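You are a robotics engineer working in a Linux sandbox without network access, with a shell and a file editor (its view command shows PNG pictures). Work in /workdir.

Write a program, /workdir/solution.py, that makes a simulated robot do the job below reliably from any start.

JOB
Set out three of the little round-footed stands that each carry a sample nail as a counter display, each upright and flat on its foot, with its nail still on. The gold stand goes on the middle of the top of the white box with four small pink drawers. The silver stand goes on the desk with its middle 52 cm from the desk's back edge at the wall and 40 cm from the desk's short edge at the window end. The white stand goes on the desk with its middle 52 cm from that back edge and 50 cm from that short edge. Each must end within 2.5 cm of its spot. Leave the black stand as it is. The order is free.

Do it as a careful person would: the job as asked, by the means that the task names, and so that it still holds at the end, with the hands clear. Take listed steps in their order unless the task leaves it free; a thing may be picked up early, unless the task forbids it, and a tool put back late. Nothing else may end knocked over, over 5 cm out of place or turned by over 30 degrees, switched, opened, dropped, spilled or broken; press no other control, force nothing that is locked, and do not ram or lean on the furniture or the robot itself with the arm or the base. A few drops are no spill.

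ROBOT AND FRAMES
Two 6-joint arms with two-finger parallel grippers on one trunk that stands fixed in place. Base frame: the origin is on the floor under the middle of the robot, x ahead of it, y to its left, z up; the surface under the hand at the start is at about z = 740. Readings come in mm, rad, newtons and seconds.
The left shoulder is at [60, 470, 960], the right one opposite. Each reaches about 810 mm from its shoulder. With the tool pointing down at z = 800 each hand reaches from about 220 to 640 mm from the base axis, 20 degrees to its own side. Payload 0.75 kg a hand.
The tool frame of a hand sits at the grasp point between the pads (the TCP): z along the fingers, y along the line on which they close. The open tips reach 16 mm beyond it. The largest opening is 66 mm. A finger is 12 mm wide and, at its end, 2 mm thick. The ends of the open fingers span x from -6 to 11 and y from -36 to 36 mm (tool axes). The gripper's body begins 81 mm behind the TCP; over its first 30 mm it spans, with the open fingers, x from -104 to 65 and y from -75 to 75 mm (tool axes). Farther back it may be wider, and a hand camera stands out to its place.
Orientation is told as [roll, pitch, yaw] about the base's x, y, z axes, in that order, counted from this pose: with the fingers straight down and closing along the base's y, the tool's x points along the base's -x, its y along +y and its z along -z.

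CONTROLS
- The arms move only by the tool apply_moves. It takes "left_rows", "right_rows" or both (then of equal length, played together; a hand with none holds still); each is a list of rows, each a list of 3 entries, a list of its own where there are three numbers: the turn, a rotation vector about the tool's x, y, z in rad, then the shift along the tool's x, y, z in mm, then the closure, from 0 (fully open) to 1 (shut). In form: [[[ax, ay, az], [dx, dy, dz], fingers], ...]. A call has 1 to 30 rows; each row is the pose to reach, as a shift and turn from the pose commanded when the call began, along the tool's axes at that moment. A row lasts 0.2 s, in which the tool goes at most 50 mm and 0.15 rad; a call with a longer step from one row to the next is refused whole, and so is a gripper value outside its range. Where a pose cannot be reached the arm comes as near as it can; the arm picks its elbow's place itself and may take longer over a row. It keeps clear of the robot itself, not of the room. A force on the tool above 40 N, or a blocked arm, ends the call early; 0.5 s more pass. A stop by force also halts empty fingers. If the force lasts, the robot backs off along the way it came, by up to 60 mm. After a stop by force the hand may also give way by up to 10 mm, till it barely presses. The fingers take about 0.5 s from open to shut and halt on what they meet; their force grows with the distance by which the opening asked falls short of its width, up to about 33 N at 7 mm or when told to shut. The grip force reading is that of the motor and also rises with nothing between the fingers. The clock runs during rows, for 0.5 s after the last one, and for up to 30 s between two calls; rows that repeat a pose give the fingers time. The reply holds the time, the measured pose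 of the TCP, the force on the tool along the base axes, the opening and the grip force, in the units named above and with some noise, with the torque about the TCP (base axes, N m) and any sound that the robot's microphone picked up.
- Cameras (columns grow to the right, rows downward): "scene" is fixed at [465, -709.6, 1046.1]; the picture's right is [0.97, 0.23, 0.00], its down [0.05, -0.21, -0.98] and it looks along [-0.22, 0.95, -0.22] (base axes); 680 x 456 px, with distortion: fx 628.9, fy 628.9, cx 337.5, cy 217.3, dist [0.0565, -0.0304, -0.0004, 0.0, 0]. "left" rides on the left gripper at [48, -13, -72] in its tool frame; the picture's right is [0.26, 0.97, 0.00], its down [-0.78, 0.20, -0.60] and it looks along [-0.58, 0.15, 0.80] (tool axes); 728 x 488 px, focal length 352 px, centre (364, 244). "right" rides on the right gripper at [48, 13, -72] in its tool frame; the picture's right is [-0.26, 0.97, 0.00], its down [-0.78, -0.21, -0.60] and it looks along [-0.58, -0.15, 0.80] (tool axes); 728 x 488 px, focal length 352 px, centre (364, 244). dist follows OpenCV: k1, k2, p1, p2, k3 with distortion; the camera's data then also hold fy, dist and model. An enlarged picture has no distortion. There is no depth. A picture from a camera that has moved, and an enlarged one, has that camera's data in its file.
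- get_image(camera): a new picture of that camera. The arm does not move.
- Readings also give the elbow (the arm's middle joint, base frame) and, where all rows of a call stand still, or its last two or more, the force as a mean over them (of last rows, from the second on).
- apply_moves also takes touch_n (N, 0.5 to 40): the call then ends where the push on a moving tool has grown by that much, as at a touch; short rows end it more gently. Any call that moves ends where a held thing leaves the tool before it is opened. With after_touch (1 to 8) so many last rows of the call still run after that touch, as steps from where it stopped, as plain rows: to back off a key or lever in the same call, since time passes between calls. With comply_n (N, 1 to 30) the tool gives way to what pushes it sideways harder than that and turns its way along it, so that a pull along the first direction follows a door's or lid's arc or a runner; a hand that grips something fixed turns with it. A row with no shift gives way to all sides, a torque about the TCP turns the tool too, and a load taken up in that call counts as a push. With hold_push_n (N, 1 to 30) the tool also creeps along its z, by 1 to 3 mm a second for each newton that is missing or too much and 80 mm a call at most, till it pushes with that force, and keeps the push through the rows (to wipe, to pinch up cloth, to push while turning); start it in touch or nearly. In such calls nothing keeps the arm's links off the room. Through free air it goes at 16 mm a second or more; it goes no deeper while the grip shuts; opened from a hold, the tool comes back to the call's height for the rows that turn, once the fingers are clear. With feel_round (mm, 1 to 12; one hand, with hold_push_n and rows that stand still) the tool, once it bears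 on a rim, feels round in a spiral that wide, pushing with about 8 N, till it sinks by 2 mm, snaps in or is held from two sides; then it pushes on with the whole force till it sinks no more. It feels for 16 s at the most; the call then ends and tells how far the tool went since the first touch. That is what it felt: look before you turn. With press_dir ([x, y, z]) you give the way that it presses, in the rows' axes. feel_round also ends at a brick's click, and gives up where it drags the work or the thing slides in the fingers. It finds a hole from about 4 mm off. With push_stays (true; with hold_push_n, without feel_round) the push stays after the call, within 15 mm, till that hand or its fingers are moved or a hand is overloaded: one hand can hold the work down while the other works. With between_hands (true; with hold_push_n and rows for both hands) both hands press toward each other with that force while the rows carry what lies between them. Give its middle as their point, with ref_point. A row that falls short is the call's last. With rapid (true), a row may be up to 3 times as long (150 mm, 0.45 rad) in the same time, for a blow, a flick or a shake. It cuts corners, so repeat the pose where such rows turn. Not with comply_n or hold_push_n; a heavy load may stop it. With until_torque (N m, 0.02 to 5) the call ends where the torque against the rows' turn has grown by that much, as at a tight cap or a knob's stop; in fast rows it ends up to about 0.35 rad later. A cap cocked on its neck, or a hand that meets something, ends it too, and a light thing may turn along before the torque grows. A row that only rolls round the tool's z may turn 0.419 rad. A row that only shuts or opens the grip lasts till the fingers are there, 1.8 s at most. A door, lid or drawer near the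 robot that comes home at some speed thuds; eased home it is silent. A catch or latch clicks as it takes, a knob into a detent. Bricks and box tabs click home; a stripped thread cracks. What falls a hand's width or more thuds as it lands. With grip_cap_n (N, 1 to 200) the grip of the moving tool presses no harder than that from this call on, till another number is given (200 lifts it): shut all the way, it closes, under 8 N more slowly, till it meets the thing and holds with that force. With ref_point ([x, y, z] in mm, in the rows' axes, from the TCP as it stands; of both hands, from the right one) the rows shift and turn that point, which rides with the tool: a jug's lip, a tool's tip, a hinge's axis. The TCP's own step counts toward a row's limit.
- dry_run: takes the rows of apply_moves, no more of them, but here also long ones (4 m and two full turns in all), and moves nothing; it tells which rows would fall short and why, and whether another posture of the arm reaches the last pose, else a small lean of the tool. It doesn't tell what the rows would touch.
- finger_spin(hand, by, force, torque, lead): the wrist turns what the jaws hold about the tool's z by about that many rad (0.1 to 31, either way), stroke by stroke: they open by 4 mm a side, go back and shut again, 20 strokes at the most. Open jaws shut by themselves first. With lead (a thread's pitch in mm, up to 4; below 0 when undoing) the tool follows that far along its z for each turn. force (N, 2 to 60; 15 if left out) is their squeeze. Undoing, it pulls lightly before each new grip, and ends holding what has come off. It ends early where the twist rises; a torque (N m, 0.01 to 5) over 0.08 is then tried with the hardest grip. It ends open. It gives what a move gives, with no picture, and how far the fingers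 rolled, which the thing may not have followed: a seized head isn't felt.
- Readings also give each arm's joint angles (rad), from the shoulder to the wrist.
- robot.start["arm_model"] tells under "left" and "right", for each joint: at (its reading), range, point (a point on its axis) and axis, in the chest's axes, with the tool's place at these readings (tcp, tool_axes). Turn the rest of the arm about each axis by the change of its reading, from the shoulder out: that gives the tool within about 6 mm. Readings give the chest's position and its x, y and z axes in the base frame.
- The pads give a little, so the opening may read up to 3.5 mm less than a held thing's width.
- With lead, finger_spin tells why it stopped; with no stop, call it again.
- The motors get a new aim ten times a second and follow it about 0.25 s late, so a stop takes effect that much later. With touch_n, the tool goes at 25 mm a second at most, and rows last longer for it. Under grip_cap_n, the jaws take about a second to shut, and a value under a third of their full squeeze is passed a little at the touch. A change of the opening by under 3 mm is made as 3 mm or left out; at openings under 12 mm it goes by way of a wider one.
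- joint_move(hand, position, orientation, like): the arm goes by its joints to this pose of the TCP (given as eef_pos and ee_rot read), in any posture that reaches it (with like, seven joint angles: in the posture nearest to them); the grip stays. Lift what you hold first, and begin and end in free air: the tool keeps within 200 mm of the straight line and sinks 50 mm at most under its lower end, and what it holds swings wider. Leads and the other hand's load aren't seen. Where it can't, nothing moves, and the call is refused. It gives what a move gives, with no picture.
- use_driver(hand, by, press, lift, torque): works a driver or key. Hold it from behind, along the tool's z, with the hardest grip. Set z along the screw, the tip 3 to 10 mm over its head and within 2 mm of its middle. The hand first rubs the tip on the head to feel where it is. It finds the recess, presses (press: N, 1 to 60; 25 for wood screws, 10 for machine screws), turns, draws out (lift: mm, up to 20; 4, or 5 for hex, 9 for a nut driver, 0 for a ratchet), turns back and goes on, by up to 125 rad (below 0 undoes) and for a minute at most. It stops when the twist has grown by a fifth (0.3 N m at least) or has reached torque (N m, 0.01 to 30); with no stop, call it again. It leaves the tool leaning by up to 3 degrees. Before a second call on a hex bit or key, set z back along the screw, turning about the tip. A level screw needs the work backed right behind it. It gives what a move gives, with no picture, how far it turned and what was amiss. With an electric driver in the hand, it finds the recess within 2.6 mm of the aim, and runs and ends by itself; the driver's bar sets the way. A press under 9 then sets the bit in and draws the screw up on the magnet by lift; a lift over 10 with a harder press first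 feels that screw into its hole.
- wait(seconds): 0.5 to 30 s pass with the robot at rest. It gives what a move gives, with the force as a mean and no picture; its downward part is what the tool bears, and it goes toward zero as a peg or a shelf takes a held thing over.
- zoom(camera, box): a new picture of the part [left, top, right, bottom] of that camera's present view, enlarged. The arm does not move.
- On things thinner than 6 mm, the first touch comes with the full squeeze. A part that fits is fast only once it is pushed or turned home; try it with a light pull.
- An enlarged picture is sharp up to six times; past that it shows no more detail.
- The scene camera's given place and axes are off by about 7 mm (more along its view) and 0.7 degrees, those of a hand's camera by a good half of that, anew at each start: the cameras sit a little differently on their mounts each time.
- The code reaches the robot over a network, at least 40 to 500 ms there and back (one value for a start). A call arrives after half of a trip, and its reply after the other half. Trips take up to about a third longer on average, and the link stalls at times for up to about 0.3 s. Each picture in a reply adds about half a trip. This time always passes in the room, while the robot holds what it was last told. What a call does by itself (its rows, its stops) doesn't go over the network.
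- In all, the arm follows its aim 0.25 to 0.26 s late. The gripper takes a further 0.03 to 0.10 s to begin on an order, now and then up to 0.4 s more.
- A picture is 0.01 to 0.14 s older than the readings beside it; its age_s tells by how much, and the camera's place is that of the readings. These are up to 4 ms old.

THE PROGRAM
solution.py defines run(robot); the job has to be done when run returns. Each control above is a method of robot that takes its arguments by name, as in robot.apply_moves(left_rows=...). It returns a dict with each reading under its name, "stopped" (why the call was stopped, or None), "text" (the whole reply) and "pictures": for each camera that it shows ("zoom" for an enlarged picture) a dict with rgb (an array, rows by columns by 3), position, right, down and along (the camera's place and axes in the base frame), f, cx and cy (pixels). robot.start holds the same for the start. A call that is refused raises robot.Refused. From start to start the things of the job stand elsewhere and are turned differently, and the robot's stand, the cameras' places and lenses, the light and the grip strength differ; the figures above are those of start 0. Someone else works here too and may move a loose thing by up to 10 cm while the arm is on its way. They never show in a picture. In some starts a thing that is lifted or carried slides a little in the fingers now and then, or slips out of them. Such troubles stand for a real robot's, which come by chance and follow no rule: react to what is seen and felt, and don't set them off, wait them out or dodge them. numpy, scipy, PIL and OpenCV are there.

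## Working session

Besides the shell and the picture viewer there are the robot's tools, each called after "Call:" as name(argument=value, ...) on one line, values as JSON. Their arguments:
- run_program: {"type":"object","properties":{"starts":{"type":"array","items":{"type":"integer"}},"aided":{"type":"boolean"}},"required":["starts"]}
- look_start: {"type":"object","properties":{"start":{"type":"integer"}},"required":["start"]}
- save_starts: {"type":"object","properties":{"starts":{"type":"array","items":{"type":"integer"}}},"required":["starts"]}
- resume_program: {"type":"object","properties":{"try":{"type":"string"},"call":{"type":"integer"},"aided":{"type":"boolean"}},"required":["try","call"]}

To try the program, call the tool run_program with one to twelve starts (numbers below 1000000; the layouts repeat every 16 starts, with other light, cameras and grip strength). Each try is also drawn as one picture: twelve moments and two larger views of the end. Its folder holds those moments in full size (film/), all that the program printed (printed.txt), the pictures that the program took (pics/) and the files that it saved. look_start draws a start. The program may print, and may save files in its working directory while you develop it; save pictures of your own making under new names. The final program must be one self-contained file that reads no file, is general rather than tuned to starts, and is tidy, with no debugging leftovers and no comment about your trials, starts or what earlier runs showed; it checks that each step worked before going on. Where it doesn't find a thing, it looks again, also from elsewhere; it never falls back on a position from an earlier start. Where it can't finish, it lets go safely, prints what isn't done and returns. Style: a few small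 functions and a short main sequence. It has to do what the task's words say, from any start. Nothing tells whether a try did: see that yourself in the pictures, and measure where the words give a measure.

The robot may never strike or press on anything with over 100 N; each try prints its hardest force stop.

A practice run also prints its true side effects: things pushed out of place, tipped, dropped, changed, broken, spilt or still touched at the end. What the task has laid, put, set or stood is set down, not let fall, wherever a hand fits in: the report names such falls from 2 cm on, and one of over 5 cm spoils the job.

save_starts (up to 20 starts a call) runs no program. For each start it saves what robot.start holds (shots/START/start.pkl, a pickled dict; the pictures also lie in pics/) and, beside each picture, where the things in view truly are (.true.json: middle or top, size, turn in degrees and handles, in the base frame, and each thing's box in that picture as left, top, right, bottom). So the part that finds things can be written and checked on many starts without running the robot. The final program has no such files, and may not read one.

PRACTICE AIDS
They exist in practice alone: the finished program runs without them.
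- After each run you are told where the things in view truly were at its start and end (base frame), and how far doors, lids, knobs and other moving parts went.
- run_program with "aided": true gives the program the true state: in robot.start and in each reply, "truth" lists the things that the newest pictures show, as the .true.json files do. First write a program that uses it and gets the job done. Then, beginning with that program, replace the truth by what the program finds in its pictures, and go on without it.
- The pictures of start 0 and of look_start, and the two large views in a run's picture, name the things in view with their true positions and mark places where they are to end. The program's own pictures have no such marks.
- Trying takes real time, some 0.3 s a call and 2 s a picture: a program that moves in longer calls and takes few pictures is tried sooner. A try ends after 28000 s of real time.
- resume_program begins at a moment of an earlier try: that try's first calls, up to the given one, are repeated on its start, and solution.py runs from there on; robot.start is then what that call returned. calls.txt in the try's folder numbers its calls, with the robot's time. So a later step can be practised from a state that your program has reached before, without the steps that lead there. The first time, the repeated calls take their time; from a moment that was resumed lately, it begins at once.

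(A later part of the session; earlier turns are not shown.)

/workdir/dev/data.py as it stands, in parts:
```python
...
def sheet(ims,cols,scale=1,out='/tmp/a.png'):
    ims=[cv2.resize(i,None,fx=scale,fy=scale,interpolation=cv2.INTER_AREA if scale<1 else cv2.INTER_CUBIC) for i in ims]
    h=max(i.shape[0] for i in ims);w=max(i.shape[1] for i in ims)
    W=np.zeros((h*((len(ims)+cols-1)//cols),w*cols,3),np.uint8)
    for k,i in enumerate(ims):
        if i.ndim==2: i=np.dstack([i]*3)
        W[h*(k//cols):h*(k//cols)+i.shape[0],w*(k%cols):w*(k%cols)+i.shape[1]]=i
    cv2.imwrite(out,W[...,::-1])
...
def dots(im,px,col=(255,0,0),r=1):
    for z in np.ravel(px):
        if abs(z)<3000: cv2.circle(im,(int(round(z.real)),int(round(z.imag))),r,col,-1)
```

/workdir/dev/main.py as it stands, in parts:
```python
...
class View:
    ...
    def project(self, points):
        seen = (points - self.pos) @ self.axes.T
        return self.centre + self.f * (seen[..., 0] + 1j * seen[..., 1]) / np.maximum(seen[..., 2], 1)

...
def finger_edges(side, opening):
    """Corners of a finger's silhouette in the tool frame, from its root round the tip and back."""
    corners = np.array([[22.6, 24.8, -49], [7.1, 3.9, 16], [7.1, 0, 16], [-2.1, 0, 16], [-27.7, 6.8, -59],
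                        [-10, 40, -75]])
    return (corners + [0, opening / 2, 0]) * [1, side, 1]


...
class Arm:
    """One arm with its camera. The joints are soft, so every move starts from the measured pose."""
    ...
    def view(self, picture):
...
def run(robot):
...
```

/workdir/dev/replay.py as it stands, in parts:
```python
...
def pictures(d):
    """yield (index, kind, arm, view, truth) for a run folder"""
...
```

```bash
cd /workdir && for s in 97 103 106 107 105; do echo == $s; grep -e "servo" -e "^plan" -e SCENE runs/007_start$s/log.txt | cut -c1-200 | head -24; done
```

```text
== 97
SCENE [994.3 442.2 740.0] [459.5 179.9 831.0   1.6] gold [340.  34. 740.] silver [339. -67. 740.] white [ 362. -178.  740.] ['silver', 'white', 'gold']
plan silver 10.9 right [  0.0 -32.0   4.1] [ -0.0 -32.0  40.0]
servo 100.0 [340.9 -47.0 739.2] [-2.52 -0.85] 0.43 silver [-1.08 -0.50  0.03 -0.10] miss [ -2.4  18.2 100.6]
servo 45.0 [338.4 -49.4 740.9] [-1.90 -0.70] 0.41 silver [-1.59 -0.76  0.03 -0.06] miss [ 1.0 -2.2 42.1]
servo 12.0 [337.4 -50.3 741.1] [-2.27 -0.87] 0.45 silver [-1.86 -0.79  0.10 -0.12] miss [ 2.1 -0.9 10.7]
servo 0.00 [336.6 -50.6 741.2] [-1.84 -0.85] 0.45 silver [-2.02 -1.21  0.16 -0.13] miss [ 0.77 -0.73  0.04]
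SCENE [994.1 442.2 740.0] [458.2 179.7 831.0   1.6] gold [340.  33. 740.] silver [474.  45. 740.] white [ 362. -178.  740.] ['white', 'gold']
plan white 1.46 right [  0.0 -20.0   5.4] [ -0.0 -20.0  10.0]
servo 100.0 [ 361.5 -160.1  741.8] [-1.83 -1.38] 0.56 silver [-0.16  0.16  0.40 -0.14] miss [-1.7 16.5 98.5]
SCENE [993.7 442.3 740.0] [458.5 179.7 831.0   1.6] gold [339.  33. 740.] silver [473.  45. 740.] white [ 363. -177.  740.] ['white', 'gold']
plan white 1.47 right [  0.0 -20.0   5.3] [ -0.0 -20.0  10.0]
servo 100.0 [ 361.5 -159.8  741.7] [-2.62 -1.37] 0.56 silver [-0.16  0.17  0.40 -0.14] miss [ 0.2 16.0 97.8]
SCENE [993.0 442.3 740.0] [459.1 179.2 831.0   1.6] gold [340.  33. 740.] silver [475.  45. 740.] white [ 363. -177.  740.] ['white', 'gold']
plan white 1.49 right [  0.0 -20.0   5.1] [ -0.0 -20.0  10.0]
servo 100.0 [ 361.2 -159.9  742.4] [-1.94 -1.12] 0.54 silver [-0.15  0.14  0.39 -0.14] miss [ 0.6 14.8 97.3]
SCENE [993.9 442.2 740.0] [458.7 179.7 831.0   1.6] gold [339.  32. 740.] silver [472.  44. 740.] white [ 362. -178.  740.] ['white', 'gold']
plan white 1.34 right [ -0.0 -20.0   4.5] [  0.0 -20.0   0.0]
servo 100.0 [ 361.2 -159.7  742.1] [-1.90 -1.20] 0.55 silver [-0.14  0.19  0.39 -0.14] miss [-0.2 15.8 97.7]
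SCENE [993.2 441.9 740.0] [459.2 179.2 831.0   1.6] gold [340.  33. 740.] silver [475.  45. 740.] white [ 361. -178.  740.] ['white', 'gold']
plan white 1.30 right [  0.0 -20.0   4.3] [  0.0 -20.0   0.0]
servo 100.0 [ 361.3 -160.0  741.7] [-2.92 -1.06] 0.56 silver [-0.14  0.17  0.39 -0.14] miss [-2.0 17.0 98.0]
SCENE [994.4 442.3 740.0] [458.1 179.6 831.0   1.6] gold [339.  33. 740.] silver [474.  45. 740.] white [ 361. -178.  740.] ['white', 'gold']
plan white 1.38 right [ -0.0 -20.0   4.6] [  0.0 -20.0   0.0]
servo 100.0 [ 361.3 -159.8  741.6] [-2.29 -1.45] 0.56 silver [-0.14  0.17  0.39 -0.14] miss [-0.7 15.5 98.5]
== 103
SCENE [1046.8  446.4  740.0] [483.8 194.3 831.0   0.9] gold [394.  36. 740.] black [ 415. -288.  740.] white [ 415. -177.  740.] silver [394. -65. 740.] ['silver', 'white', 'gold']
plan silver 21.1 right [  0.0 -40.0   4.5] [ -0.0 -40.0  60.0]
servo 100.0 [407.8 -65.2 744.1] [0.06 0.02] 0.39 silver [-0.81 -0.23  0.12 -0.10] miss [-17.5  -0.5 102.3]
servo 45.0 [402.9 -63.4 744.1] [-2.83  0.56] 0.44 silver [-1.39 -0.30  0.13 -0.09] miss [ 4.4  0.9 40.4]
servo 12.0 [402.6 -62.0 744.2] [0.31 0.39] 0.37 silver [-2.00 -0.38  0.20 -0.11] miss [-0.9  0.8 12.6]
servo 0.00 [401.1 -61.2 745.4] [-1.06 -0.54] 0.38 silver [-2.05 -1.18  0.12 -0.10] miss [ 1.96  0.10 -2.63]
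servo 0.00 [401.2 -61.4 744.7] [-1.08 -0.72] 0.40 silver [-2.05 -1.02  0.15 -0.10] miss [ 1.17 -0.13  0.95]
SCENE [1047.8  446.7  740.0] [484.2 194.6 831.0   0.9] gold [394.  36. 740.] black [ 415. -288.  740.] white [ 415. -176.  740.] silver [544.  44. 740.] ['silver', 'white', 'gold']
plan silver 52.5 right [  0.0 -40.0  51.9] [ -0.0 -40.0  60.0]
servo 100.0 [526.6  38.8 740.6] [ 2.41 -1.61] 0.24 silver [-0.27 -0.01  0.38 -0.11] miss [ 9.1  6.9 87.4]
SCENE [1047.3  446.5  740.0] [483.9 193.4 831.0   0.9] black [ 415. -288.  740.] gold [394.  36. 740.] white [ 414. -177.  740.] silver [544.  43. 740.] ['silver', 'white', 'gold']
plan silver 51.0 right [ -0.0 -40.0  52.0] [ -0.0 -40.0  60.0]
servo 100.0 [530.2  43.8 735.8] [2.43 0.12] 0.24 silver [-0.22  0.05  0.28 -0.10] miss [ 5.5 10.6 97.7]
SCENE [1047.5  446.4  740.0] [484.4 193.9 831.0   0.9] gold [394.  36. 740.] white [ 415. -177.  740.] black [ 415. -289.  740.] silver [544.  44. 740.] ['silver', 'white', 'gold']
plan silver 51.8 right [ -0.0 -40.0  51.7] [ -0.0 -40.0  60.0]
servo 100.0 [529.9  39.2 740.5] [ 1.71 -0.41] 0.20 silver [-0.29  0.01  0.36 -0.10] miss [ 8.8  6.9 91.2]
SCENE [1046.9  446.6  740.0] [484.6 193.4 831.0   0.9] black [ 414. -288.  740.] gold [393.  36. 740.] white [ 414. -177.  740.] silver [544.  44. 740.] ['silver', 'white', 'gold']
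plan silver 50.8 right [  0.0 -40.0  52.3] [ -0.0 -40.0  60.0]
servo 100.0 [529.3  39.3 740.8] [ 1.98 -0.47] 0.22 silver [-0.29 -0.05  0.22 -0.09] miss [ 6.0  6.8 89.5]
SCENE [1047.4  446.6  740.0] [483.7 194.7 831.0   0.9] black [ 415. -288.  740.] gold [394.  36. 740.] white [ 415. -176.  740.] silver [544.  44. 740.] ['silver', 'white', 'gold']
plan silver 52.5 right [ -0.0 -40.0  52.6] [ -0.0 -40.0  60.0]
servo 100.0 [529.5  43.0 736.8] [1.78 1.44] 0.24 silver [-0.25  0.06  0.30 -0.11] miss [ 7.6  9.7 95.1]
SCENE [1047.1  446.7  740.0] [484.0 194.0 831.0   0.9] black [ 415. -287.  740.] gold [394.  36. 740.] white [ 414. -176.  740.] silver [544.  44. 740.] ['silver', 'white', 'gold']
plan silver 51.8 right [  0.0 -40.0  52.3] [ -0.0 -40.0  60.0]
== 106
SCENE [1044.4  451.9  740.0] [506.9 183.3 831.0   1.7] black [ 418. -280.  740.] gold [396.  42. 740.] white [ 418. -169.  740.] silver [397. -59. 740.] ['silver', 'white', 'gold']
plan silver 24.6 right [ -0.0 -40.0   4.8] [ -0.0 -40.0  60.0]
servo 100.0 [369.6 -56.9 740.6] [ 0.86 -0.39] 0.19 silver [-1.75 -0.27 -0.08 -0.09] miss [20.9  2.7 82.4]
SCENE [1044.2  451.9  740.0] [507.2 183.0 831.0   1.7] black [ 417. -280.  740.] gold [396.  42. 740.] white [ 417. -169.  740.] silver [396. -59. 740.] ['silver', 'white', 'gold']
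plan silver 24.4 right [ -0.0 -40.0   4.1] [ -0.0 -40.0  60.0]
servo 100.0 [400.8 -84.9 742.6] [1.39 1.26] 0.16 None [-0.00  0.02  0.04  0.00] miss [ -0.5 -27.4 101.9]
SCENE [1044.8  451.8  740.0] [506.9 183.1 831.0   1.7] black [ 418. -280.  740.] gold [396.  42. 740.] white [ 418. -169.  740.] silver [397. -59. 740.] ['silver', 'white', 'gold']
plan silver 25.1 right [  0.0 -40.0   4.2] [ -0.0 -40.0  60.0]
servo 100.0 [370.9 -57.2 739.4] [ 1.07 -0.19] 0.21 silver [-1.15 -0.38 -0.10 -0.08] miss [17.1  3.0 83.0]
SCENE [1044.1  451.4  740.0] [506.9 182.3 831.0   1.6] white [ 417. -170.  740.] black [ 417. -281.  740.] gold [396.  41. 740.] silver [396. -59. 740.] ['silver', 'white', 'gold']
plan silver 23.7 right [  0.0 -40.0   4.1] [ -0.0 -40.0  60.0]
servo 100.0 [369.0 -57.3 741.5] [ 0.66 -0.40] 0.21 silver [-0.91 -0.38 -0.09 -0.06] miss [17.5  3.2 80.7]
SCENE [1044.6  451.8  740.0] [507.1 183.1 831.0   1.7] black [ 418. -280.  740.] white [ 418. -170.  740.] gold [397.  41. 740.] silver [397. -59. 740.] ['silver', 'white', 'gold']
plan silver 24.8 right [ -0.0 -40.0   4.3] [ -0.0 -40.0  60.0]
servo 100.0 [370.9 -56.9 739.8] [ 1.07 -0.57] 0.20 silver [-1.61 -0.30 -0.06 -0.08] miss [18.1  5.3 83.0]
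SCENE [1047.7  451.4  740.0] [508.8 182.2 831.0   1.6] black [ 419. -282.  740.] white [ 419. -171.  740.] gold [398.  41. 740.] silver [398. -60. 740.] ['silver', 'white', 'gold']
plan silver 28.6 right [  0.0 -40.0   3.9] [ -0.0 -40.0  60.0]
servo 100.0 [372.9 -54.9 736.4] [ 2.3 -5.1] 0.16 silver [-1.81 -0.26 -0.16 -0.09] miss [22.2  4.6 86.8]
SCENE [1045.4  452.1  740.0] [507.7 182.9 831.0   1.6] black [ 417. -280.  740.] gold [396.  42. 740.] white [ 417. -169.  740.] silver [397. -59. 740.] ['silver', 'white', 'gold']
plan silver 26.2 right [ -0.0 -40.0   4.6] [ -0.0 -40.0  60.0]
servo 100.0 [370.5 -56.9 740.2] [ 1.16 -0.41] 0.20 silver [-1.68 -0.27 -0.08 -0.09] miss [19.0  3.8 82.9]
== 107
SCENE [942.4 437.6 740.0] [427.7 152.9 831.0   0.1] black [ 307. -296.  740.] white [ 308. -184.  740.] gold [289.  28. 740.] silver [287. -72. 740.] ['silver', 'white', 'gold']
plan silver 12.9 right [  0.0 -20.0   2.4] [  0.0 -20.0  50.0]
servo 100.0 [292.0 -48.9 740.2] [-0.10 -2.34] 0.48 silver [-1.62 -0.43 -0.08 -0.10] miss [-7.2 23.9 97.3]
servo 45.0 [289.9 -50.6 741.1] [-1.60 -2.85] 0.47 silver [-2.16 -0.47 -0.16 -0.11] miss [ 2.9 -2.0 42.9]
servo 12.0 [286.3 -50.5 742.6] [ 0.25 -2.69] 0.48 silver [-1.72 -0.27  0.06 -0.18] miss [2.9 0.1 8.7]
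servo 0.00 [286.5 -51.1 742.4] [-0.57 -1.64] 0.50 silver [-1.76 -0.78  0.14 -0.20] miss [ 0.19 -0.19 -1.29]
SCENE [943.5 438.1 740.0] [428.1 153.9 831.0   0.1] silver [423.  39. 740.] white [ 308. -183.  740.] black [ 308. -294.  740.] gold [289.  29. 740.] ['white', 'gold']
plan white 1.31 right [ -0.0 -20.0   6.9] [ -0.0 -20.0  10.0]
servo 100.0 [ 311.4 -159.5  741.8] [-3.46 -1.35] 0.54 white [ 0.07  0.16  0.25 -0.11] miss [-4.6 22.7 99.4]
servo 45.0 [ 308.1 -160.5  742.7] [-1.41 -0.74] 0.58 white [-0.18  0.11  0.27 -0.10] miss [ 2.0  0.1 41.6]
servo 12.0 [ 306.6 -160.1  741.8] [-1.67 -1.34] 0.55 silver [-0.26  0.33  0.41 -0.13] miss [ 3.2  0.6 11.3]
servo 0.00 [ 306.1 -160.8  742.0] [-1.70 -1.17] 0.54 silver [-0.35  0.37  0.44 -0.13] miss [-0.31  0.34 -0.86]
SCENE [942.5 437.5 740.0] [426.3 156.5 831.0   0.1] silver [425. -62. 740.] black [ 306. -293.  740.] gold [289.  29. 740.] ['silver', 'white', 'gold']
plan silver 7.9 right [ -0.0 -28.0   7.8] [  0.0 -28.0  30.0]
servo 100.0 [424.5 -36.8 743.6] [-2.70 -0.60] 0.55 white [ 0.03  0.19  0.30 -0.14] miss [-7.3 26.5 94.5]
SCENE [942.5 437.5 740.0] [426.5 158.5 831.0   0.1] silver [425. -62. 740.] black [ 308. -294.  740.] gold [289.  28. 740.] ['silver', 'white', 'gold']
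plan silver 6.4 right [  0.0 -24.0   8.0] [  0.0 -24.0  30.0]
servo 100.0 [425.5 -37.9 743.8] [-2.45 -0.36] 0.54 white [-0.13 -0.02  0.19 -0.08] miss [-4.6 22.9 97.1]
SCENE [942.5 437.5 740.0] [426.7 155.7 831.0   0.1] silver [424. -62. 740.] black [ 306. -293.  740.] gold [289.  29. 740.] ['silver', 'white', 'gold']
plan silver 8.2 right [  0.0 -24.0   8.5] [ -0.0 -24.0  40.0]
servo 100.0 [425.7 -37.8 743.8] [-2.35 -0.45] 0.54 white [-0.16 -0.03  0.17 -0.08] miss [-4.6 22.5 98.3]
SCENE [942.5 437.5 740.0] [425.5 159.0 831.0   0.1] silver [424. -63. 740.] black [ 307. -294.  740.] gold [289.  28. 740.] ['silver', 'white', 'gold']
plan silver 6.4 right [  0.0 -24.0   7.8] [  0.0 -24.0  30.0]
servo 100.0 [425.1 -38.2 743.9] [-1.84 -0.14] 0.54 white [-0.15 -0.06  0.15 -0.08] miss [ -0.6  22.2 101.8]
== 105
SCENE [988.4 441.2 740.0] [470.9 195.0 831.0   2.0] gold [341.  32. 740.] silver [342. -69. 740.] black [ 361. -286.  740.] white [ 360. -174.  740.] ['silver', 'white', 'gold']
plan silver 9.8 right [  0.0 -28.0   2.1] [  0.0 -28.0  40.0]
servo 100.0 [341.6 -50.2 737.8] [-2.00 -2.05] 0.45 silver [-1.24 -0.21  0.28 -0.12] miss [-0.0 17.3 99.9]
servo 45.0 [339.4 -52.0 737.7] [-2.43 -0.87] 0.51 silver [-1.73 -0.25  0.31 -0.12] miss [ 3.5 -0.6 43.2]
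servo 12.0 [337.1 -52.9 738.3] [-2.37 -1.06] 0.49 silver [-2.00 -0.42  0.35 -0.12] miss [ 2.7 -1.3  9.9]
servo 0.00 [336.8 -53.0 737.5] [-0.78 -1.50] 0.50 silver [-1.90 -1.14  0.25 -0.13] miss [0.07 0.72 0.77]
SCENE [988.6 440.8 740.0] [470.2 195.2 831.0   2.0] gold [341.  32. 740.] silver [466.  41. 740.] white [ 363. -179.  740.] ['white', 'gold']
plan white 1.15 right [ -0.0 -20.0  10.5] [ -0.0 -20.0  10.0]
servo 100.0 [ 361.6 -162.5  742.1] [-2.06 -0.80] 0.56 silver [-0.17  0.08  0.40 -0.13] miss [-4.0 16.8 96.1]
SCENE [989.9 440.6 740.0] [471.0 194.7 831.0   2.0] white [ 363. -180.  740.] gold [342.  32. 740.] silver [467.  40. 740.] ['white', 'gold']
plan white 1.01 right [  0.0 -20.0  10.0] [ -0.0 -20.0  10.0]
servo 100.0 [ 361.9 -162.5  742.0] [-2.33 -1.09] 0.55 silver [-0.20  0.07  0.38 -0.13] miss [-3.2 16.3 97.2]
SCENE [989.8 440.8 740.0] [471.3 194.8 831.0   2.0] gold [342.  32. 740.] white [ 363. -179.  740.] silver [467.  40. 740.] ['white', 'gold']
plan white 1.02 right [ -0.0 -20.0  10.1] [ -0.0 -20.0  10.0]
servo 100.0 [ 362.1 -162.3  741.9] [-2.60 -0.94] 0.57 silver [-0.18  0.09  0.38 -0.13] miss [-0.6 15.0 99.2]
SCENE [987.5 441.1 740.0] [470.7 194.8 831.0   2.0] gold [342.  32. 740.] silver [465.  41. 740.] white [ 360. -174.  740.] black [ 360. -283.  740.] ['white', 'gold']
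plan white 1.28 right [  0.0 -20.0   7.2] [ -0.0 -20.0  10.0]
servo 100.0 [ 361.9 -162.4  741.8] [-3.10 -1.00] 0.53 white [-0.10  0.09  0.37 -0.13] miss [-2.1  9.9 98.9]
servo 45.0 [ 359.2 -163.1  741.2] [-2.24 -0.96] 0.58 silver [-0.27  0.13  0.40 -0.14] miss [ 2.7  1.0 44.2]
servo 12.0 [ 357.0 -162.8  740.5] [-2.15 -0.82] 0.57 silver [-0.38  0.24  0.46 -0.15] miss [ 2.8 -0.2 11.3]
servo 0.00 [ 356.5 -163.0  740.0] [-1.64 -1.32] 0.49 silver [-0.44  0.31  0.46 -0.16] miss [ 4.4 -3.5  0.8]
servo 0.00 [ 356.2 -163.1  740.4] [-1.41 -1.20] 0.56 silver [-0.52  0.19  0.45 -0.16] miss [-1.46 -1.92  0.12]
SCENE [988.6 440.7 740.0] [470.4 194.9 831.0   2.0] white [470. -60. 740.] gold [341.  32. 740.] silver [466.  41. 740.] ['gold']
plan gold 8.4 left [ -0.0 -20.0   2.7] [  0.0 -20.0   0.0]
```

```bash
cd /workdir && cat dev/data.py | head -60; cat > dev/t5.py <<'E'
from replay import *
ims=[]
for s,k in ((97,4),(103,5),(106,0),(107,8),(103,0),(105,4)):
    c=0
    for i,n,a,v,T in pictures(f'runs/007_start{s}'):
        if n=='get_image' and a.tcp[2]<900 and a.opening>35:
            if c>=k and a.tcp[2]>835: ims.append(np.uint8(v.rgb)); print(s,i,a.tcp); break
            c+=1
sheet(ims,2) if True else 0
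E
python3 dev/t5.py
```

```text
import pickle,glob,numpy as np,cv2
def runs(pat='runs/005_start*'):
    for d in sorted(glob.glob(pat),key=lambda d:int(d.split('start')[1])):
        st,L=pickle.load(open(d+'/log.pkl','rb')); yield int(d.split('start')[1]),st,L
def sheet(ims,cols,scale=1,out='/tmp/a.png'):
    ims=[cv2.resize(i,None,fx=scale,fy=scale,interpolation=cv2.INTER_AREA if scale<1 else cv2.INTER_CUBIC) for i in ims]
    h=max(i.shape[0] for i in ims);w=max(i.shape[1] for i in ims)
    W=np.zeros((h*((len(ims)+cols-1)//cols),w*cols,3),np.uint8)
    for k,i in enumerate(ims):
        if i.ndim==2: i=np.dstack([i]*3)
        W[h*(k//cols):h*(k//cols)+i.shape[0],w*(k%cols):w*(k%cols)+i.shape[1]]=i
    cv2.imwrite(out,W[...,::-1])
from scipy.spatial.transform import Rotation as Rot
def toolpose(e):
    h=e['hand']; r=e['read']; return np.array(r[h+'_eef_pos'],float),Rot.from_euler('xyz',r[h+'_ee_rot']).as_matrix()@np.diag([-1.,1,-1]),r[h+'_opening']
def mkview(V,e,seat):
    v=V.View(e['pic']); p,R,o=toolpose(e); v.pos+=R@seat; v.tcp=p
    for sd in(-1,1): v.hide(np.vstack([V.finger_edges(sd,o),[-10,sd*(o/2+40),-75]])@R.T+p)
    return v
def dots(im,px,col=(255,0,0),r=1):
    for z in np.ravel(px):
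        if abs(z)<3000: cv2.circle(im,(int(round(z.real)),int(round(z.imag))),r,col,-1)
97 125 [ 328.6 -180.2  867.1]
103 70 [503.1  -5.5 846.9]
106 18 [332.5 -63.2 850.3]
107 176 [377.7 -69.2 857.6]
103 18 [328.7 -70.5 844.8]
105 82 [ 329.3 -185.6  864.5]
```

View /tmp/a.png

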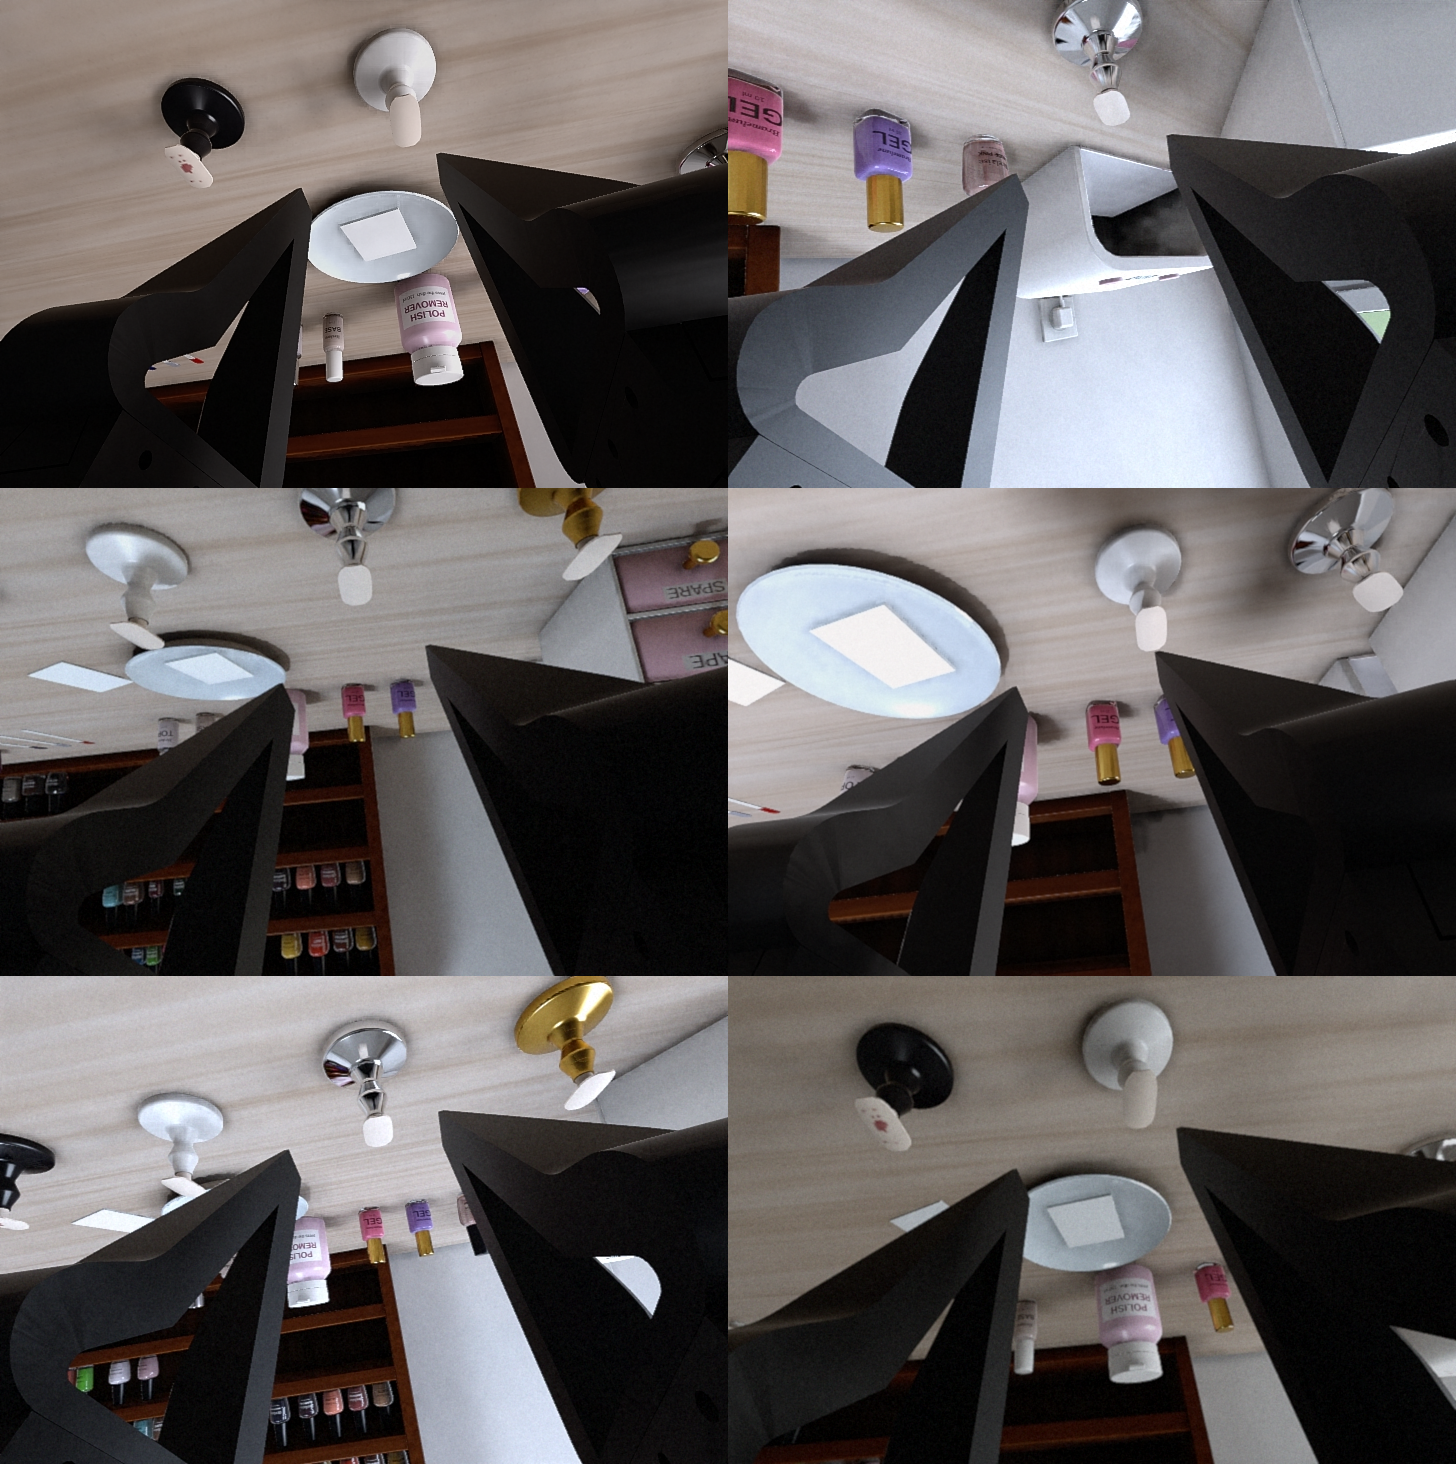

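```bash
cd /workdir && nproc; grep -v -e "  mv " -e "  cand" -e "  pic" runs/007_start108/log.txt | cut -c1-190 | grep -v -e ^zoomed -e ^box | head -70; for d in runs/007*; do echo $d $(grep ^seat $d/log.txt) ; done
```

```text
2
seat left [-5.0  1.7  7.6]
seat right [-3.81  0.41 -0.05]
corner [186.9 977.0 401.1] [0.36 0.30 0.28] [ 2.07  2.10 -0.40]
corner [186.0 976.4 405.0] [0.36 0.31 0.30] [ 1.93  2.03 -0.58]
corner [185.9 975.6 404.8] [0.36 0.30 0.29] [ 1.95  1.99 -0.59]
align [ 0.18 -0.21  1.01] 0.59
align [ 0.05 -0.09  0.42] 0.45
align [ 0.08 -0.07  0.03] 0.53
corner [187.4 980.1 402.2] [0.37 0.30 0.28] [ 1.94  2.18 -0.40]
align [ 0.23 -0.24  1.03] 0.58
align [ 0.12 -0.07  0.40] 0.42
SCENE [978.4 402.6 740.0] [448.1 158.7 831.0   2.1] gold [345.   5. 740.] silver [343. -95. 740.] white [ 364. -199.  740.] black [ 364. -308.  740.] ['silver', 'white', 'gold']
plan silver 7.9 right [ -0.0 -20.0   4.8] [  0.0 -20.0  40.0]
servo 100.0 [ 331.1 -106.9  736.1] [ 1.06 -2.23] 0.38 silver [-1.96 -0.50 -0.33 -0.06] miss [ 13.3 -12.5  97.7]
servo 45.0 [ 337.3 -110.0  734.2] [ 0.79 -3.03] 0.43 silver [-1.97 -0.51 -0.26 -0.09] miss [-4.9 -4.7 50.6]
servo 12.0 [ 337.9 -110.9  738.9] [ 1.59 -2.79] 0.51 silver [-1.89 -0.88 -0.11 -0.16] miss [-1.9 -0.8  6.2]
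servo 0.00 [ 338.0 -110.9  739.5] [ 1.42 -3.19] 0.51 silver [-1.88 -1.01 -0.17 -0.17] miss [ 0.14  0.09 -1.03]
hold [ -1.0 -16.8  -0.7] 762.0 [458.4   2.6 740.0]
touch [0.25 0.70 1.10]
corner [187.0 980.2 405.4] [0.33 0.30 0.29] [ 1.96  2.11 -0.50]
corner [186.7 978.4 402.7] [0.37 0.30 0.28] [ 1.93  2.09 -0.43]
align [ 0.20 -0.20  0.96] 0.59
align [ 0.10 -0.00  0.20] 0.42
align [ 0.01 -0.04  0.02] 0.50
corner [188.9 989.2 404.5] [0.31 0.30 0.29] [ 1.96  2.55 -0.43]
align [ 0.27 -0.20  0.69] 0.52
align [ 0.04 -0.09  0.30] 0.43
align [ 0.06 -0.11 -0.13] 0.49
corner [187.9 982.4 401.8] [0.25 0.29 0.29] [ 1.93  2.43 -0.40]
SCENE [976.7 403.1 740.0] [452.8 157.8 831.0   2.1] silver [452.  -2. 740.] black [ 365. -307.  740.] gold [346.   5. 740.] ['white', 'gold']
plan gold 9.8 left [  0.0 -20.0  17.9] [  0.0 -20.0  20.0]
servo 100.0 [346.0  12.0 730.3] [ 5.9 -1.8] 0.40 gold [-1.32 -0.71  0.60  0.84] miss [ -1.3  10.3 114.4]
servo 45.0 [350.9  10.2 727.5] [ 1.75 -2.28] 0.49 gold [-1.63 -0.92  0.53  0.72] miss [-0.7 -2.7 46.9]
servo 12.0 [350.9   8.6 729.4] [ 1.31 -2.07] 0.54 gold [-1.70 -1.26  0.02  0.65] miss [-0.8 -1.4  9.7]
servo 0.00 [346.0  11.7 730.2] [ 1.44 -1.97] 0.54 gold [-1.65 -1.15  0.52  0.51] miss [ 3.1  4.3 -2.0]
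servo 0.00 [344.3  14.9 729.7] [ 1.18 -2.20] 0.57 gold [-1.68 -1.46 -0.27  0.46] miss [-0.57  2.59  0.06]
servo 0.00 [340.5  17.1 730.1] [ 1.47 -2.14] 0.53 gold [-1.66 -1.29  0.20  0.54] miss [ 2.83  1.30 -2.56]
corner [186.9 979.8 405.7] [0.35 0.30 0.29] [ 1.90  2.14 -0.55]
corner [187.5 980.0 402.3] [0.37 0.30 0.28] [ 1.96  2.15 -0.39]
corner [186.3 980.6 407.2] [0.37 0.30 0.29] [ 1.66  2.25 -0.54]
corner [186.6 980.6 404.4] [0.23 0.30 0.30] [ 1.65  2.33 -0.48]
align [ 0.24 -0.17  0.89] 0.64
align [0.08 0.00 0.41] 0.56
align [ 0.05 -0.03 -0.04] 0.66
SCENE [978.6 403.7 740.0] [452.3 155.3 831.0   2.1] silver [453.  -1. 740.] white [ 364. -199.  740.] gold [321.   9. 740.] ['white', 'gold']
plan white 1.20 right [  0.0 -20.0   8.0] [ -0.0 -20.0  10.0]
servo 100.0 [ 351.3 -215.4  738.0] [-1.05 -3.06] 0.46 white [-0.05  0.23  0.31 -0.15] miss [ 14.6 -14.9  95.2]
servo 45.0 [ 355.3 -220.0  739.5] [ 1.3 -4.3] 0.53 silver [-0.20  0.18  0.33 -0.15] miss [-3.2 -5.4 44.8]
servo 12.0 [ 358.6 -221.1  741.3] [ 0.75 -3.90] 0.55 silver [-0.33  0.08  0.38 -0.16] miss [-3.8  0.0 10.0]
servo 0.00 [ 358.9 -220.8  741.4] [ 0.71 -3.88] 0.59 silver [-0.45  0.07  0.45 -0.16] miss [1.02 0.34 0.44]
hold [ -3.2 -23.9   2.0] 762.0 [458.6 -96.3 740.0]
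touch [ 2.05  0.45 -1.30]
corner [186.6 976.7 403.9] [0.34 0.30 0.30] [ 2.09  1.98 -0.43]
corner [186.3 976.0 402.7] [0.38 0.30 0.27] [ 1.92  2.04 -0.46]
align [ 0.21 -0.20  0.99] 0.59
align [0.13 0.01 0.07] 0.41
SCENE [976.3 402.9 740.0] [448.8 157.2 831.0   2.1] white [457. -98. 740.] silver [452.  -2. 740.] black [ 366. -306.  740.] gold [323.  10. 740.] ['gold']
plan gold 9.6 left [  0.0 -20.0  19.5] [  0.0 -20.0  20.0]
servo 100.0 [321.4  16.9 732.9] [6.8 2.1] 0.42 gold [-1.45 -0.80  0.50  0.80] miss [  0.5   6.2 106.2]
servo 45.0 [327.2  16.1 727.8] [ 0.84 -2.17] 0.50 gold [-1.62 -0.92  0.50  0.73] miss [ 0.2 -4.2 49.2]
servo 12.0 [327.0  14.6 730.1] [ 1.34 -2.35] 0.54 gold [-1.80 -1.34  0.06  0.68] miss [-0.1 -2.5  8.5]
servo 0.00 [322.2  20.2 730.2] [ 1.05 -2.26] 0.55 gold [-1.88 -1.59 -0.62  0.49] miss [ 0.24  2.77 -2.18]
servo 0.00 [317.3  22.7 730.0] [ 1.25 -2.14] 0.55 gold [-1.77 -1.28  0.62  0.56] miss [ 4.1  3.0 -0.2]
servo 0.00 [315.1  25.5 730.2] [ 1.21 -2.13] 0.56 gold [-1.84 -1.38  0.63  0.46] miss [1.24 3.87 1.55]
hold [-3.9 10.0 -4.8] 853.0 [448.8 157.2 831.0]
BELOW True
touch [ 0.74 -1.19 -1.40]
corner [186.0 974.6 403.1] [0.32 0.30 0.30] [ 2.18  1.94 -0.52]
align [ 0.16 -0.20  0.84] 0.59
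align [ 0.00 -0.01  0.25] 0.46
runs/007_start100 seat left [-0.9 3.0 -4.1] seat right [-5.5 -3.1 3.9]
runs/007_start101 seat left [6.6 1.1 0.2] seat right [-7.9 5.8 4.7]
runs/007_start102 seat left [-0.5 1.2 6.4] seat right [-2.0 -5.9 -0.3]
runs/007_start103 seat left [ 0.85 2.78 -1.15] seat right [-4.9 -2.1 -3.1]
runs/007_start104 seat left [ 0.47 0.20 -3.60] seat right [-1.9 -4.3 -2.7]
runs/007_start105 seat left [ 0.9 -5.4 0.6] seat right [-2.9 -2.3 6.1]
runs/007_start106 seat left [-2.14 -0.82 -2.06] seat right [ 0.67 1.25 -2.43]
runs/007_start107 seat left [ 0.4 -2.2 6.0] seat right [ 3.3 1.6 -4.3]
runs/007_start108 seat left [-5.0 1.7 7.6] seat right [-3.81 0.41 -0.05]
runs/007_start109 seat left [ 2.33 -0.81 -3.29] seat right [-3.05 3.11 0.31]
runs/007_start97 seat left [-5.6 0.8 -0.4] seat right [ 4.5 -1.1 -12.1]
runs/007_start99 seat left [-2.7 4.0 6.5] seat right [ 3.13 -0.52 2.22]
```

```bash
cd /workdir && cp dev/main.py dev/main007.py && cat > dev/collect.py <<'E'
"""replay runs through the program version that made them; keep (view, foot, up, fit, truth) of each stand fit"""
import sys,pickle,glob,importlib,numpy as np,multiprocessing as mp
sys.path.insert(0,'dev')
M=importlib.import_module(sys.argv[1]); M.note=lambda *a:None
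class Fake:
    class Refused(Exception): pass
    def __init__(s,d):
        s.start,s.L=pickle.load(open(d+'/log.pkl','rb')); s.i=0; s.T={}
        for n,k,r in s.L[::-1]:
            for t in r.get('truth') or []: s.T[t['name']]=t
    def __getattr__(s,n):
        def call(**k):
            m,kk,r=s.L[s.i]; s.i+=1; assert m==n,(m,n,s.i); s.last=n
            for t in r.get('truth') or []: s.T[t['name']]=t
            return r
        return call
def one(d):
    rb=Fake(d); out=[]; orig=M.fit_stand
    def spy(view,foot,across,deep,level):
        f,u,fit=orig(view,foot,across,deep,level)
        near=min((np.linalg.norm(np.array(t['centre'][:2])-f[:2]),n.split()[0]) for n,t in rb.T.items() if 'practice stand' in n)
        out.append(dict(d=d,i=rb.i,kind=rb.last,across=across,foot=f,up=u,fit=fit,near=near,rgb=np.uint8(view.rgb),f=view.f,centre=view.centre,pos=view.pos,axes=view.axes,free=np.uint8(view.free)))
        return f,u,fit
    M.fit_stand=spy
    try: M.run(rb)
    except Exception as e: print(d,repr(e))
    M.fit_stand=orig
    return out
if __name__=='__main__':
    ds=sorted(glob.glob('runs/'+sys.argv[2]))
    with mp.Pool(4) as p: R=sum(p.map(one,ds,1),[])
    pickle.dump(R,open(sys.argv[3],'wb')); print(len(R))
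E
time python3 dev/collect.py main007 '007*' /tmp/fits007.pkl | tail -5
```

```text
the white stand is not where it was
the white stand is not where it was
the white stand is not where it was
Not done: ['white', 'gold']
451
real	4m26.558s
user	7m30.628s
sys	0m29.592s
```

```bash
cd /workdir && cat > dev/t5.py <<'E'
from replay import *
ims=[]
d='runs/007_start108'
st,L=pickle.load(open(d+'/log.pkl','rb'))
a=M.Arm(types.SimpleNamespace(start=st),'left'); v=a.view(st['pictures']['left'])
def draw(a,v):
    im=np.uint8(255*(v.rgb/255)**0.6).copy()
    for s in(-1,1):
        e=M.finger_edges(s,a.opening)@a.tool.T+a.tcp
        for p,q in zip(e[:4],e[1:5]): dots(im,v.project(np.linspace(p,q,14)))
    return im
ims.append(draw(a,v))
for i,n,a,v,T in pictures(d):
    if n=='get_image' and a.name=='left' and a.tcp[2]<800 and len(ims)<6: ims.append(draw(a,v)); print(i,a.tcp,a.opening,T['gold practice stand']['centre'])
sheet(ims,2)
E
python3 dev/t5.py
```

```text
95 [349.1   7.6 771.6] 42.2 [340.0, -10.0, 761.0]
101 [353.    8.  762.3] 42.2 [335.0, -6.0, 761.0]
110 [346.7  11.4 762.7] 42.2 [333.0, -3.0, 761.0]
119 [346.5  16.2 761.8] 42.2 [330.0, -1.0, 761.0]
213 [325.6  14.7 771.4] 42.2 [316.0, -5.0, 761.0]
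```

View /tmp/a.png

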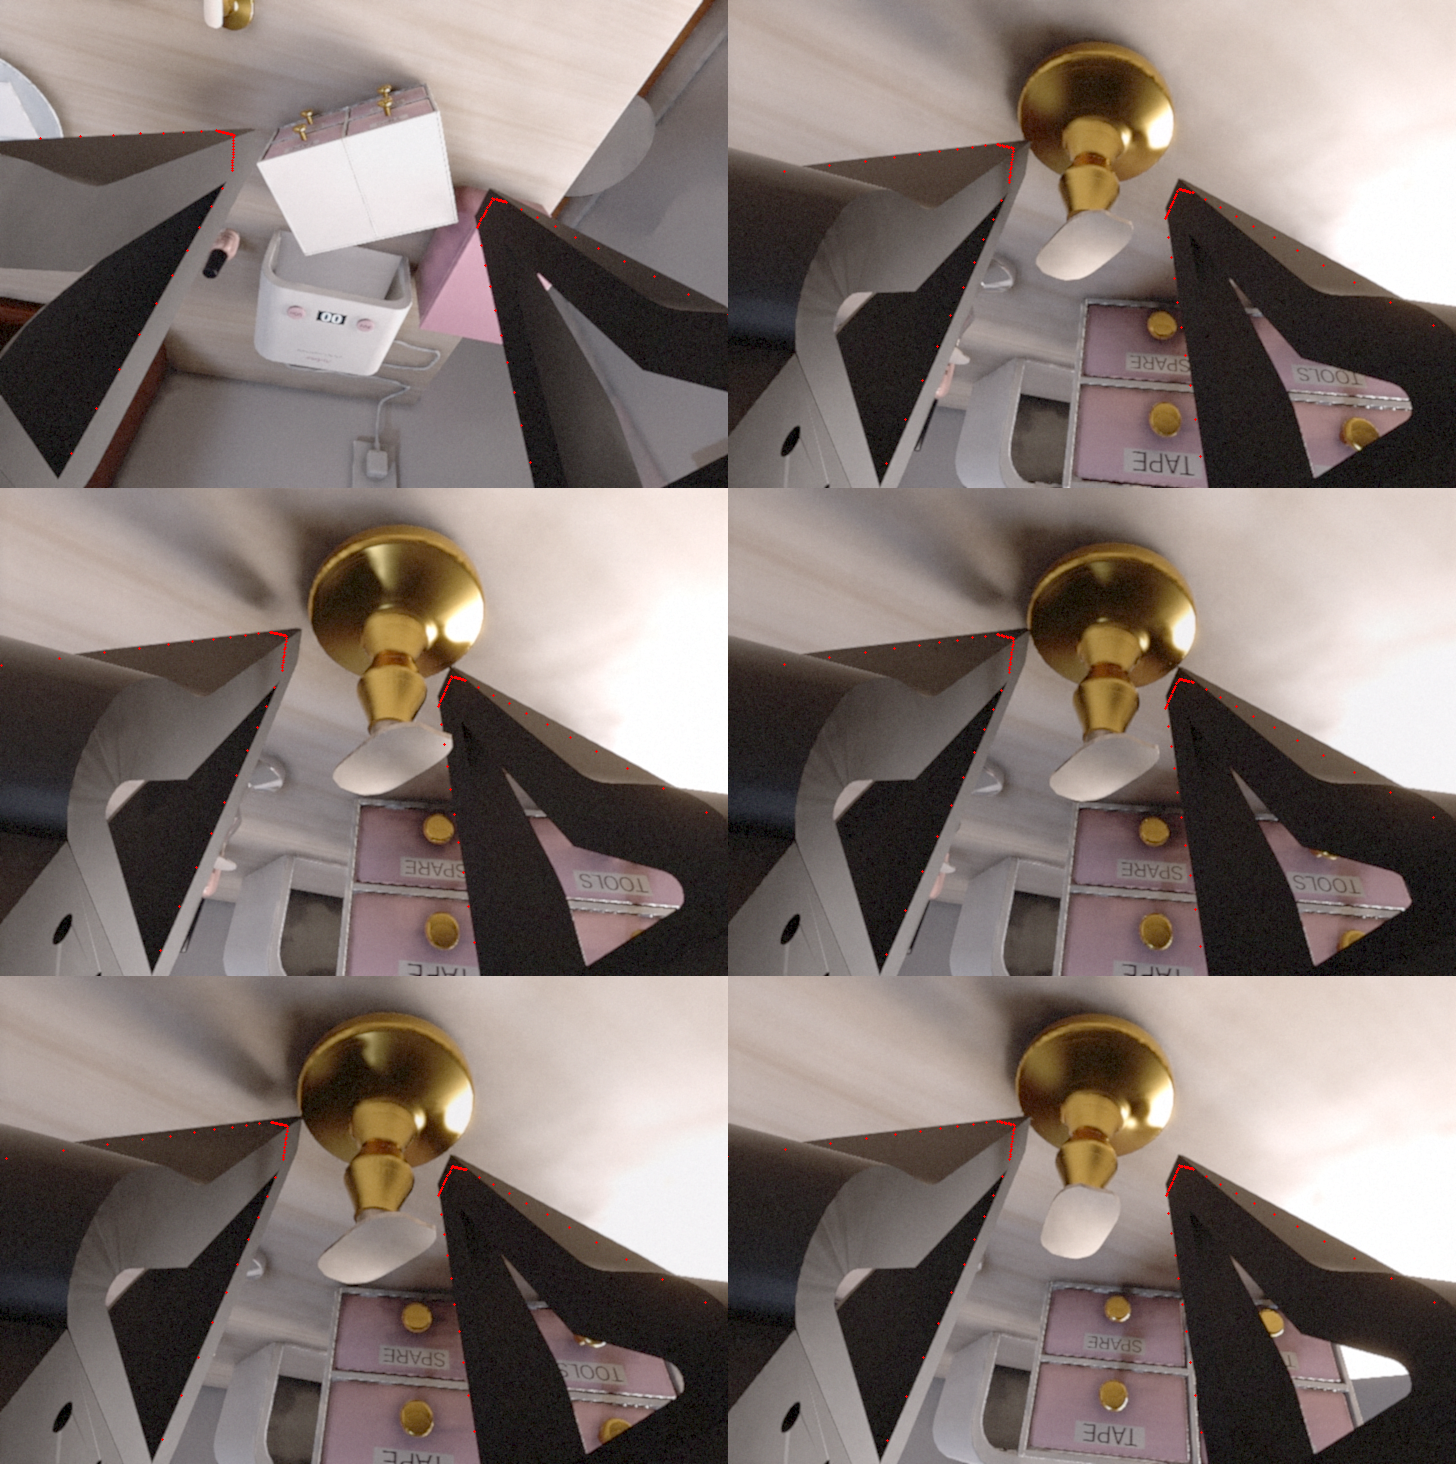

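```bash
cd /workdir && for d in runs/007*; do echo $d; grep -m1 "pic.*gold" $d/log.txt | cut -c1-250; grep ^zoomed $d/log.txt | head -5 | awk '{print "   ",$2,$(NF-1),$NF}' | tr '\n' ' '; echo; done; grep "mv 12[0-3]" runs/007_start108/log.txt
```

```text
runs/007_start100
    pic 3 get_image gold p [390.0, 90.0, 761.0] t0 y-90.0 nail a [503.0, 239.0, 785.0] t0 y80.0 silver [390.0, -10.0, 761.0] t0 y-90.0 white  [410.0, -120.0, 761.0] t0 y-90.0 black  [410.0, -230.0, 761.0] t0 y-90.0
    black 8.5 0.57     white 6.6 0.71     gold 0.92 0.72     silver 3.10 0.75     white 6.1 0.71 
runs/007_start101
    pic 3 get_image gold p [290.0, 90.0, 761.0] t0 y-90.0 nail a [391.0, 246.0, 785.0] t0 y51.0 silver [290.0, -10.0, 761.0] t0 y-90.0 white  [310.0, -120.0, 761.0] t0 y-90.0 black  [310.0, -230.0, 761.0] t0 y-90.0
    silver 95.3 0.11     silver 175.6 0.20     white 9.3 0.52     black 5.8 0.49     gold 2.85 0.58 
runs/007_start102
    pic 3 get_image gold p [390.0, -10.0, 761.0] t0 y-90.0 nail a [529.0, 140.0, 785.0] t0 y82.0 silver [390.0, -110.0, 761.0] t0 y-90.0 white  [410.0, -220.0, 761.0] t0 y-90.0 black  [410.0, -330.0, 761.0] t0 y-90.0
    gold 2.26 0.75     white 7.7 0.70     silver 5.4 0.76     gold 2.49 0.75     white 7.8 0.67 
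runs/007_start103
    pic 3 get_image gold p [390.0, 40.0, 761.0] t0 y-90.0 nail a [479.0, 198.0, 785.0] t0 y-129.0 silver [390.0, -60.0, 761.0] t0 y-90.0 white  [410.0, -170.0, 761.0] t0 y-90.0 black  [410.0, -280.0, 761.0] t0 y-90.0
    gold 1.56 0.73     black 9.5 0.50     white 6.5 0.56     silver 4.5 0.69     gold 0.88 0.71 
runs/007_start104
    pic 3 get_image gold p [290.0, 90.0, 761.0] t0 y-90.0 nail a [421.0, 261.0, 785.0] t0 y1.0 silver [290.0, -10.0, 761.0] t0 y-90.0 white  [310.0, -120.0, 761.0] t0 y-90.0 black  [310.0, -230.0, 761.0] t0 y-90.0
    silver -173.9 0.34     silver 100.8 0.16     silver 10.1 0.16     black 6.0 0.53     white 3.91 0.59 
runs/007_start105
    pic 3 get_image gold p [340.0, 40.0, 761.0] t0 y-90.0 nail a [471.0, 202.0, 785.0] t0 y-67.0 silver [340.0, -60.0, 761.0] t0 y-90.0 white  [360.0, -170.0, 761.0] t0 y-90.0 black  [360.0, -280.0, 761.0] t0 y-90.0
    gold 3.32 0.58     white -64.3 0.30     silver 2.14 0.55     black 7.3 0.50     white 7.3 0.58 
runs/007_start106
    pic 3 get_image gold p [390.0, 40.0, 761.0] t0 y-90.0 nail a [502.0, 181.0, 785.0] t0 y-86.0 silver [390.0, -60.0, 761.0] t0 y-90.0 white  [410.0, -170.0, 761.0] t0 y-90.0 black  [410.0, -280.0, 761.0] t0 y-90.0
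    black 10.1 0.64     gold 1.76 0.73     white 7.0 0.73     silver 4.8 0.78     black 9.9 0.64 
runs/007_start107
    pic 3 get_image gold p [290.0, 40.0, 761.0] t0 y-90.0 nail a [428.0, 167.0, 785.0] t0 y-174.0 silver [290.0, -60.0, 761.0] t0 y-90.0 white  [310.0, -170.0, 761.0] t0 y-90.0 black  [310.0, -280.0, 761.0] t0 y-90.0
    silver 15.3 0.27     silver 88.2 0.15     black 6.1 0.50     white 4.7 0.57     gold -0.15 0.49 
runs/007_start108
    pic 3 get_image gold p [340.0, -10.0, 761.0] t0 y-90.0 nail a [451.0, 145.0, 785.0] t0 y-59.0 silver [340.0, -110.0, 761.0] t0 y-90.0 white  [360.0, -220.0, 761.0] t0 y-90.0 black  [360.0, -330.0, 761.0] t0 y-90.0
    silver -20.3 0.18     silver 108.6 0.07     gold 2.30 0.78     silver 4.8 0.80     white 7.2 0.72 
runs/007_start109
    pic 3 get_image gold p [290.0, 40.0, 761.0] t0 y-90.0 nail a [423.0, 202.0, 785.0] t0 y108.0 silver [290.0, -60.0, 761.0] t0 y-90.0 white  [310.0, -170.0, 761.0] t0 y-90.0 black  [310.0, -280.0, 761.0] t0 y-90.0
    silver 16.9 0.32     silver 105.2 0.20     white 6.9 0.53     black 6.9 0.45     gold 1.05 0.61 
runs/007_start97
    pic 3 get_image gold p [340.0, 40.0, 761.0] t0 y-90.0 nail a [460.0, 185.0, 785.0] t0 y93.0 silver [340.0, -60.0, 761.0] t0 y-90.0 white  [360.0, -170.0, 761.0] t0 y-90.0 black  [360.0, -280.0, 761.0] t0 y-90.0
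    silver 62.9 0.12     gold 1.12 0.59     None 99.2 0.14     silver 91.4 0.22     silver 75.8 0.23 
runs/007_start99
    pic 3 get_image gold p [290.0, 40.0, 761.0] t0 y-90.0 nail a [379.0, 168.0, 785.0] t0 y-159.0 silver [290.0, -60.0, 761.0] t0 y-90.0 white  [310.0, -170.0, 761.0] t0 y-90.0 black  [310.0, -280.0, 761.0] t0 y-90.0
    silver 16.7 0.24     silver 109.0 0.22     silver -95.2 0.28     gold 0.62 0.54     black 5.6 0.49 
      mv 120 l 159.0 [0.00 0.00 0.00] -> [346.6  15.4 764.0] [2.8, -18.8, 17.4] F [ 2.1 -4.2  0.1] 4.8 17.5 
      mv 121 l 160.2 [0.00 0.00 0.00] -> [346.7  15.3 764.3] [2.8, -18.8, 17.4] F [ 1.8 -5.6 -0.3] 4.8 17.1 
      mv 122 l 161.9 [0.00 0.00 0.00] -> [346.6  15.3 764.3] [2.7, -18.8, 17.5] F [ 1.00 -0.30 -0.40] 41.8 0.20 
      mv 123 l 163.0 [0.00 0.00 0.00] -> [346.6  15.3 764.3] [2.7, -18.8, 17.5] F [ 0.40 -0.30 -0.50] 41.8 0.10 
```

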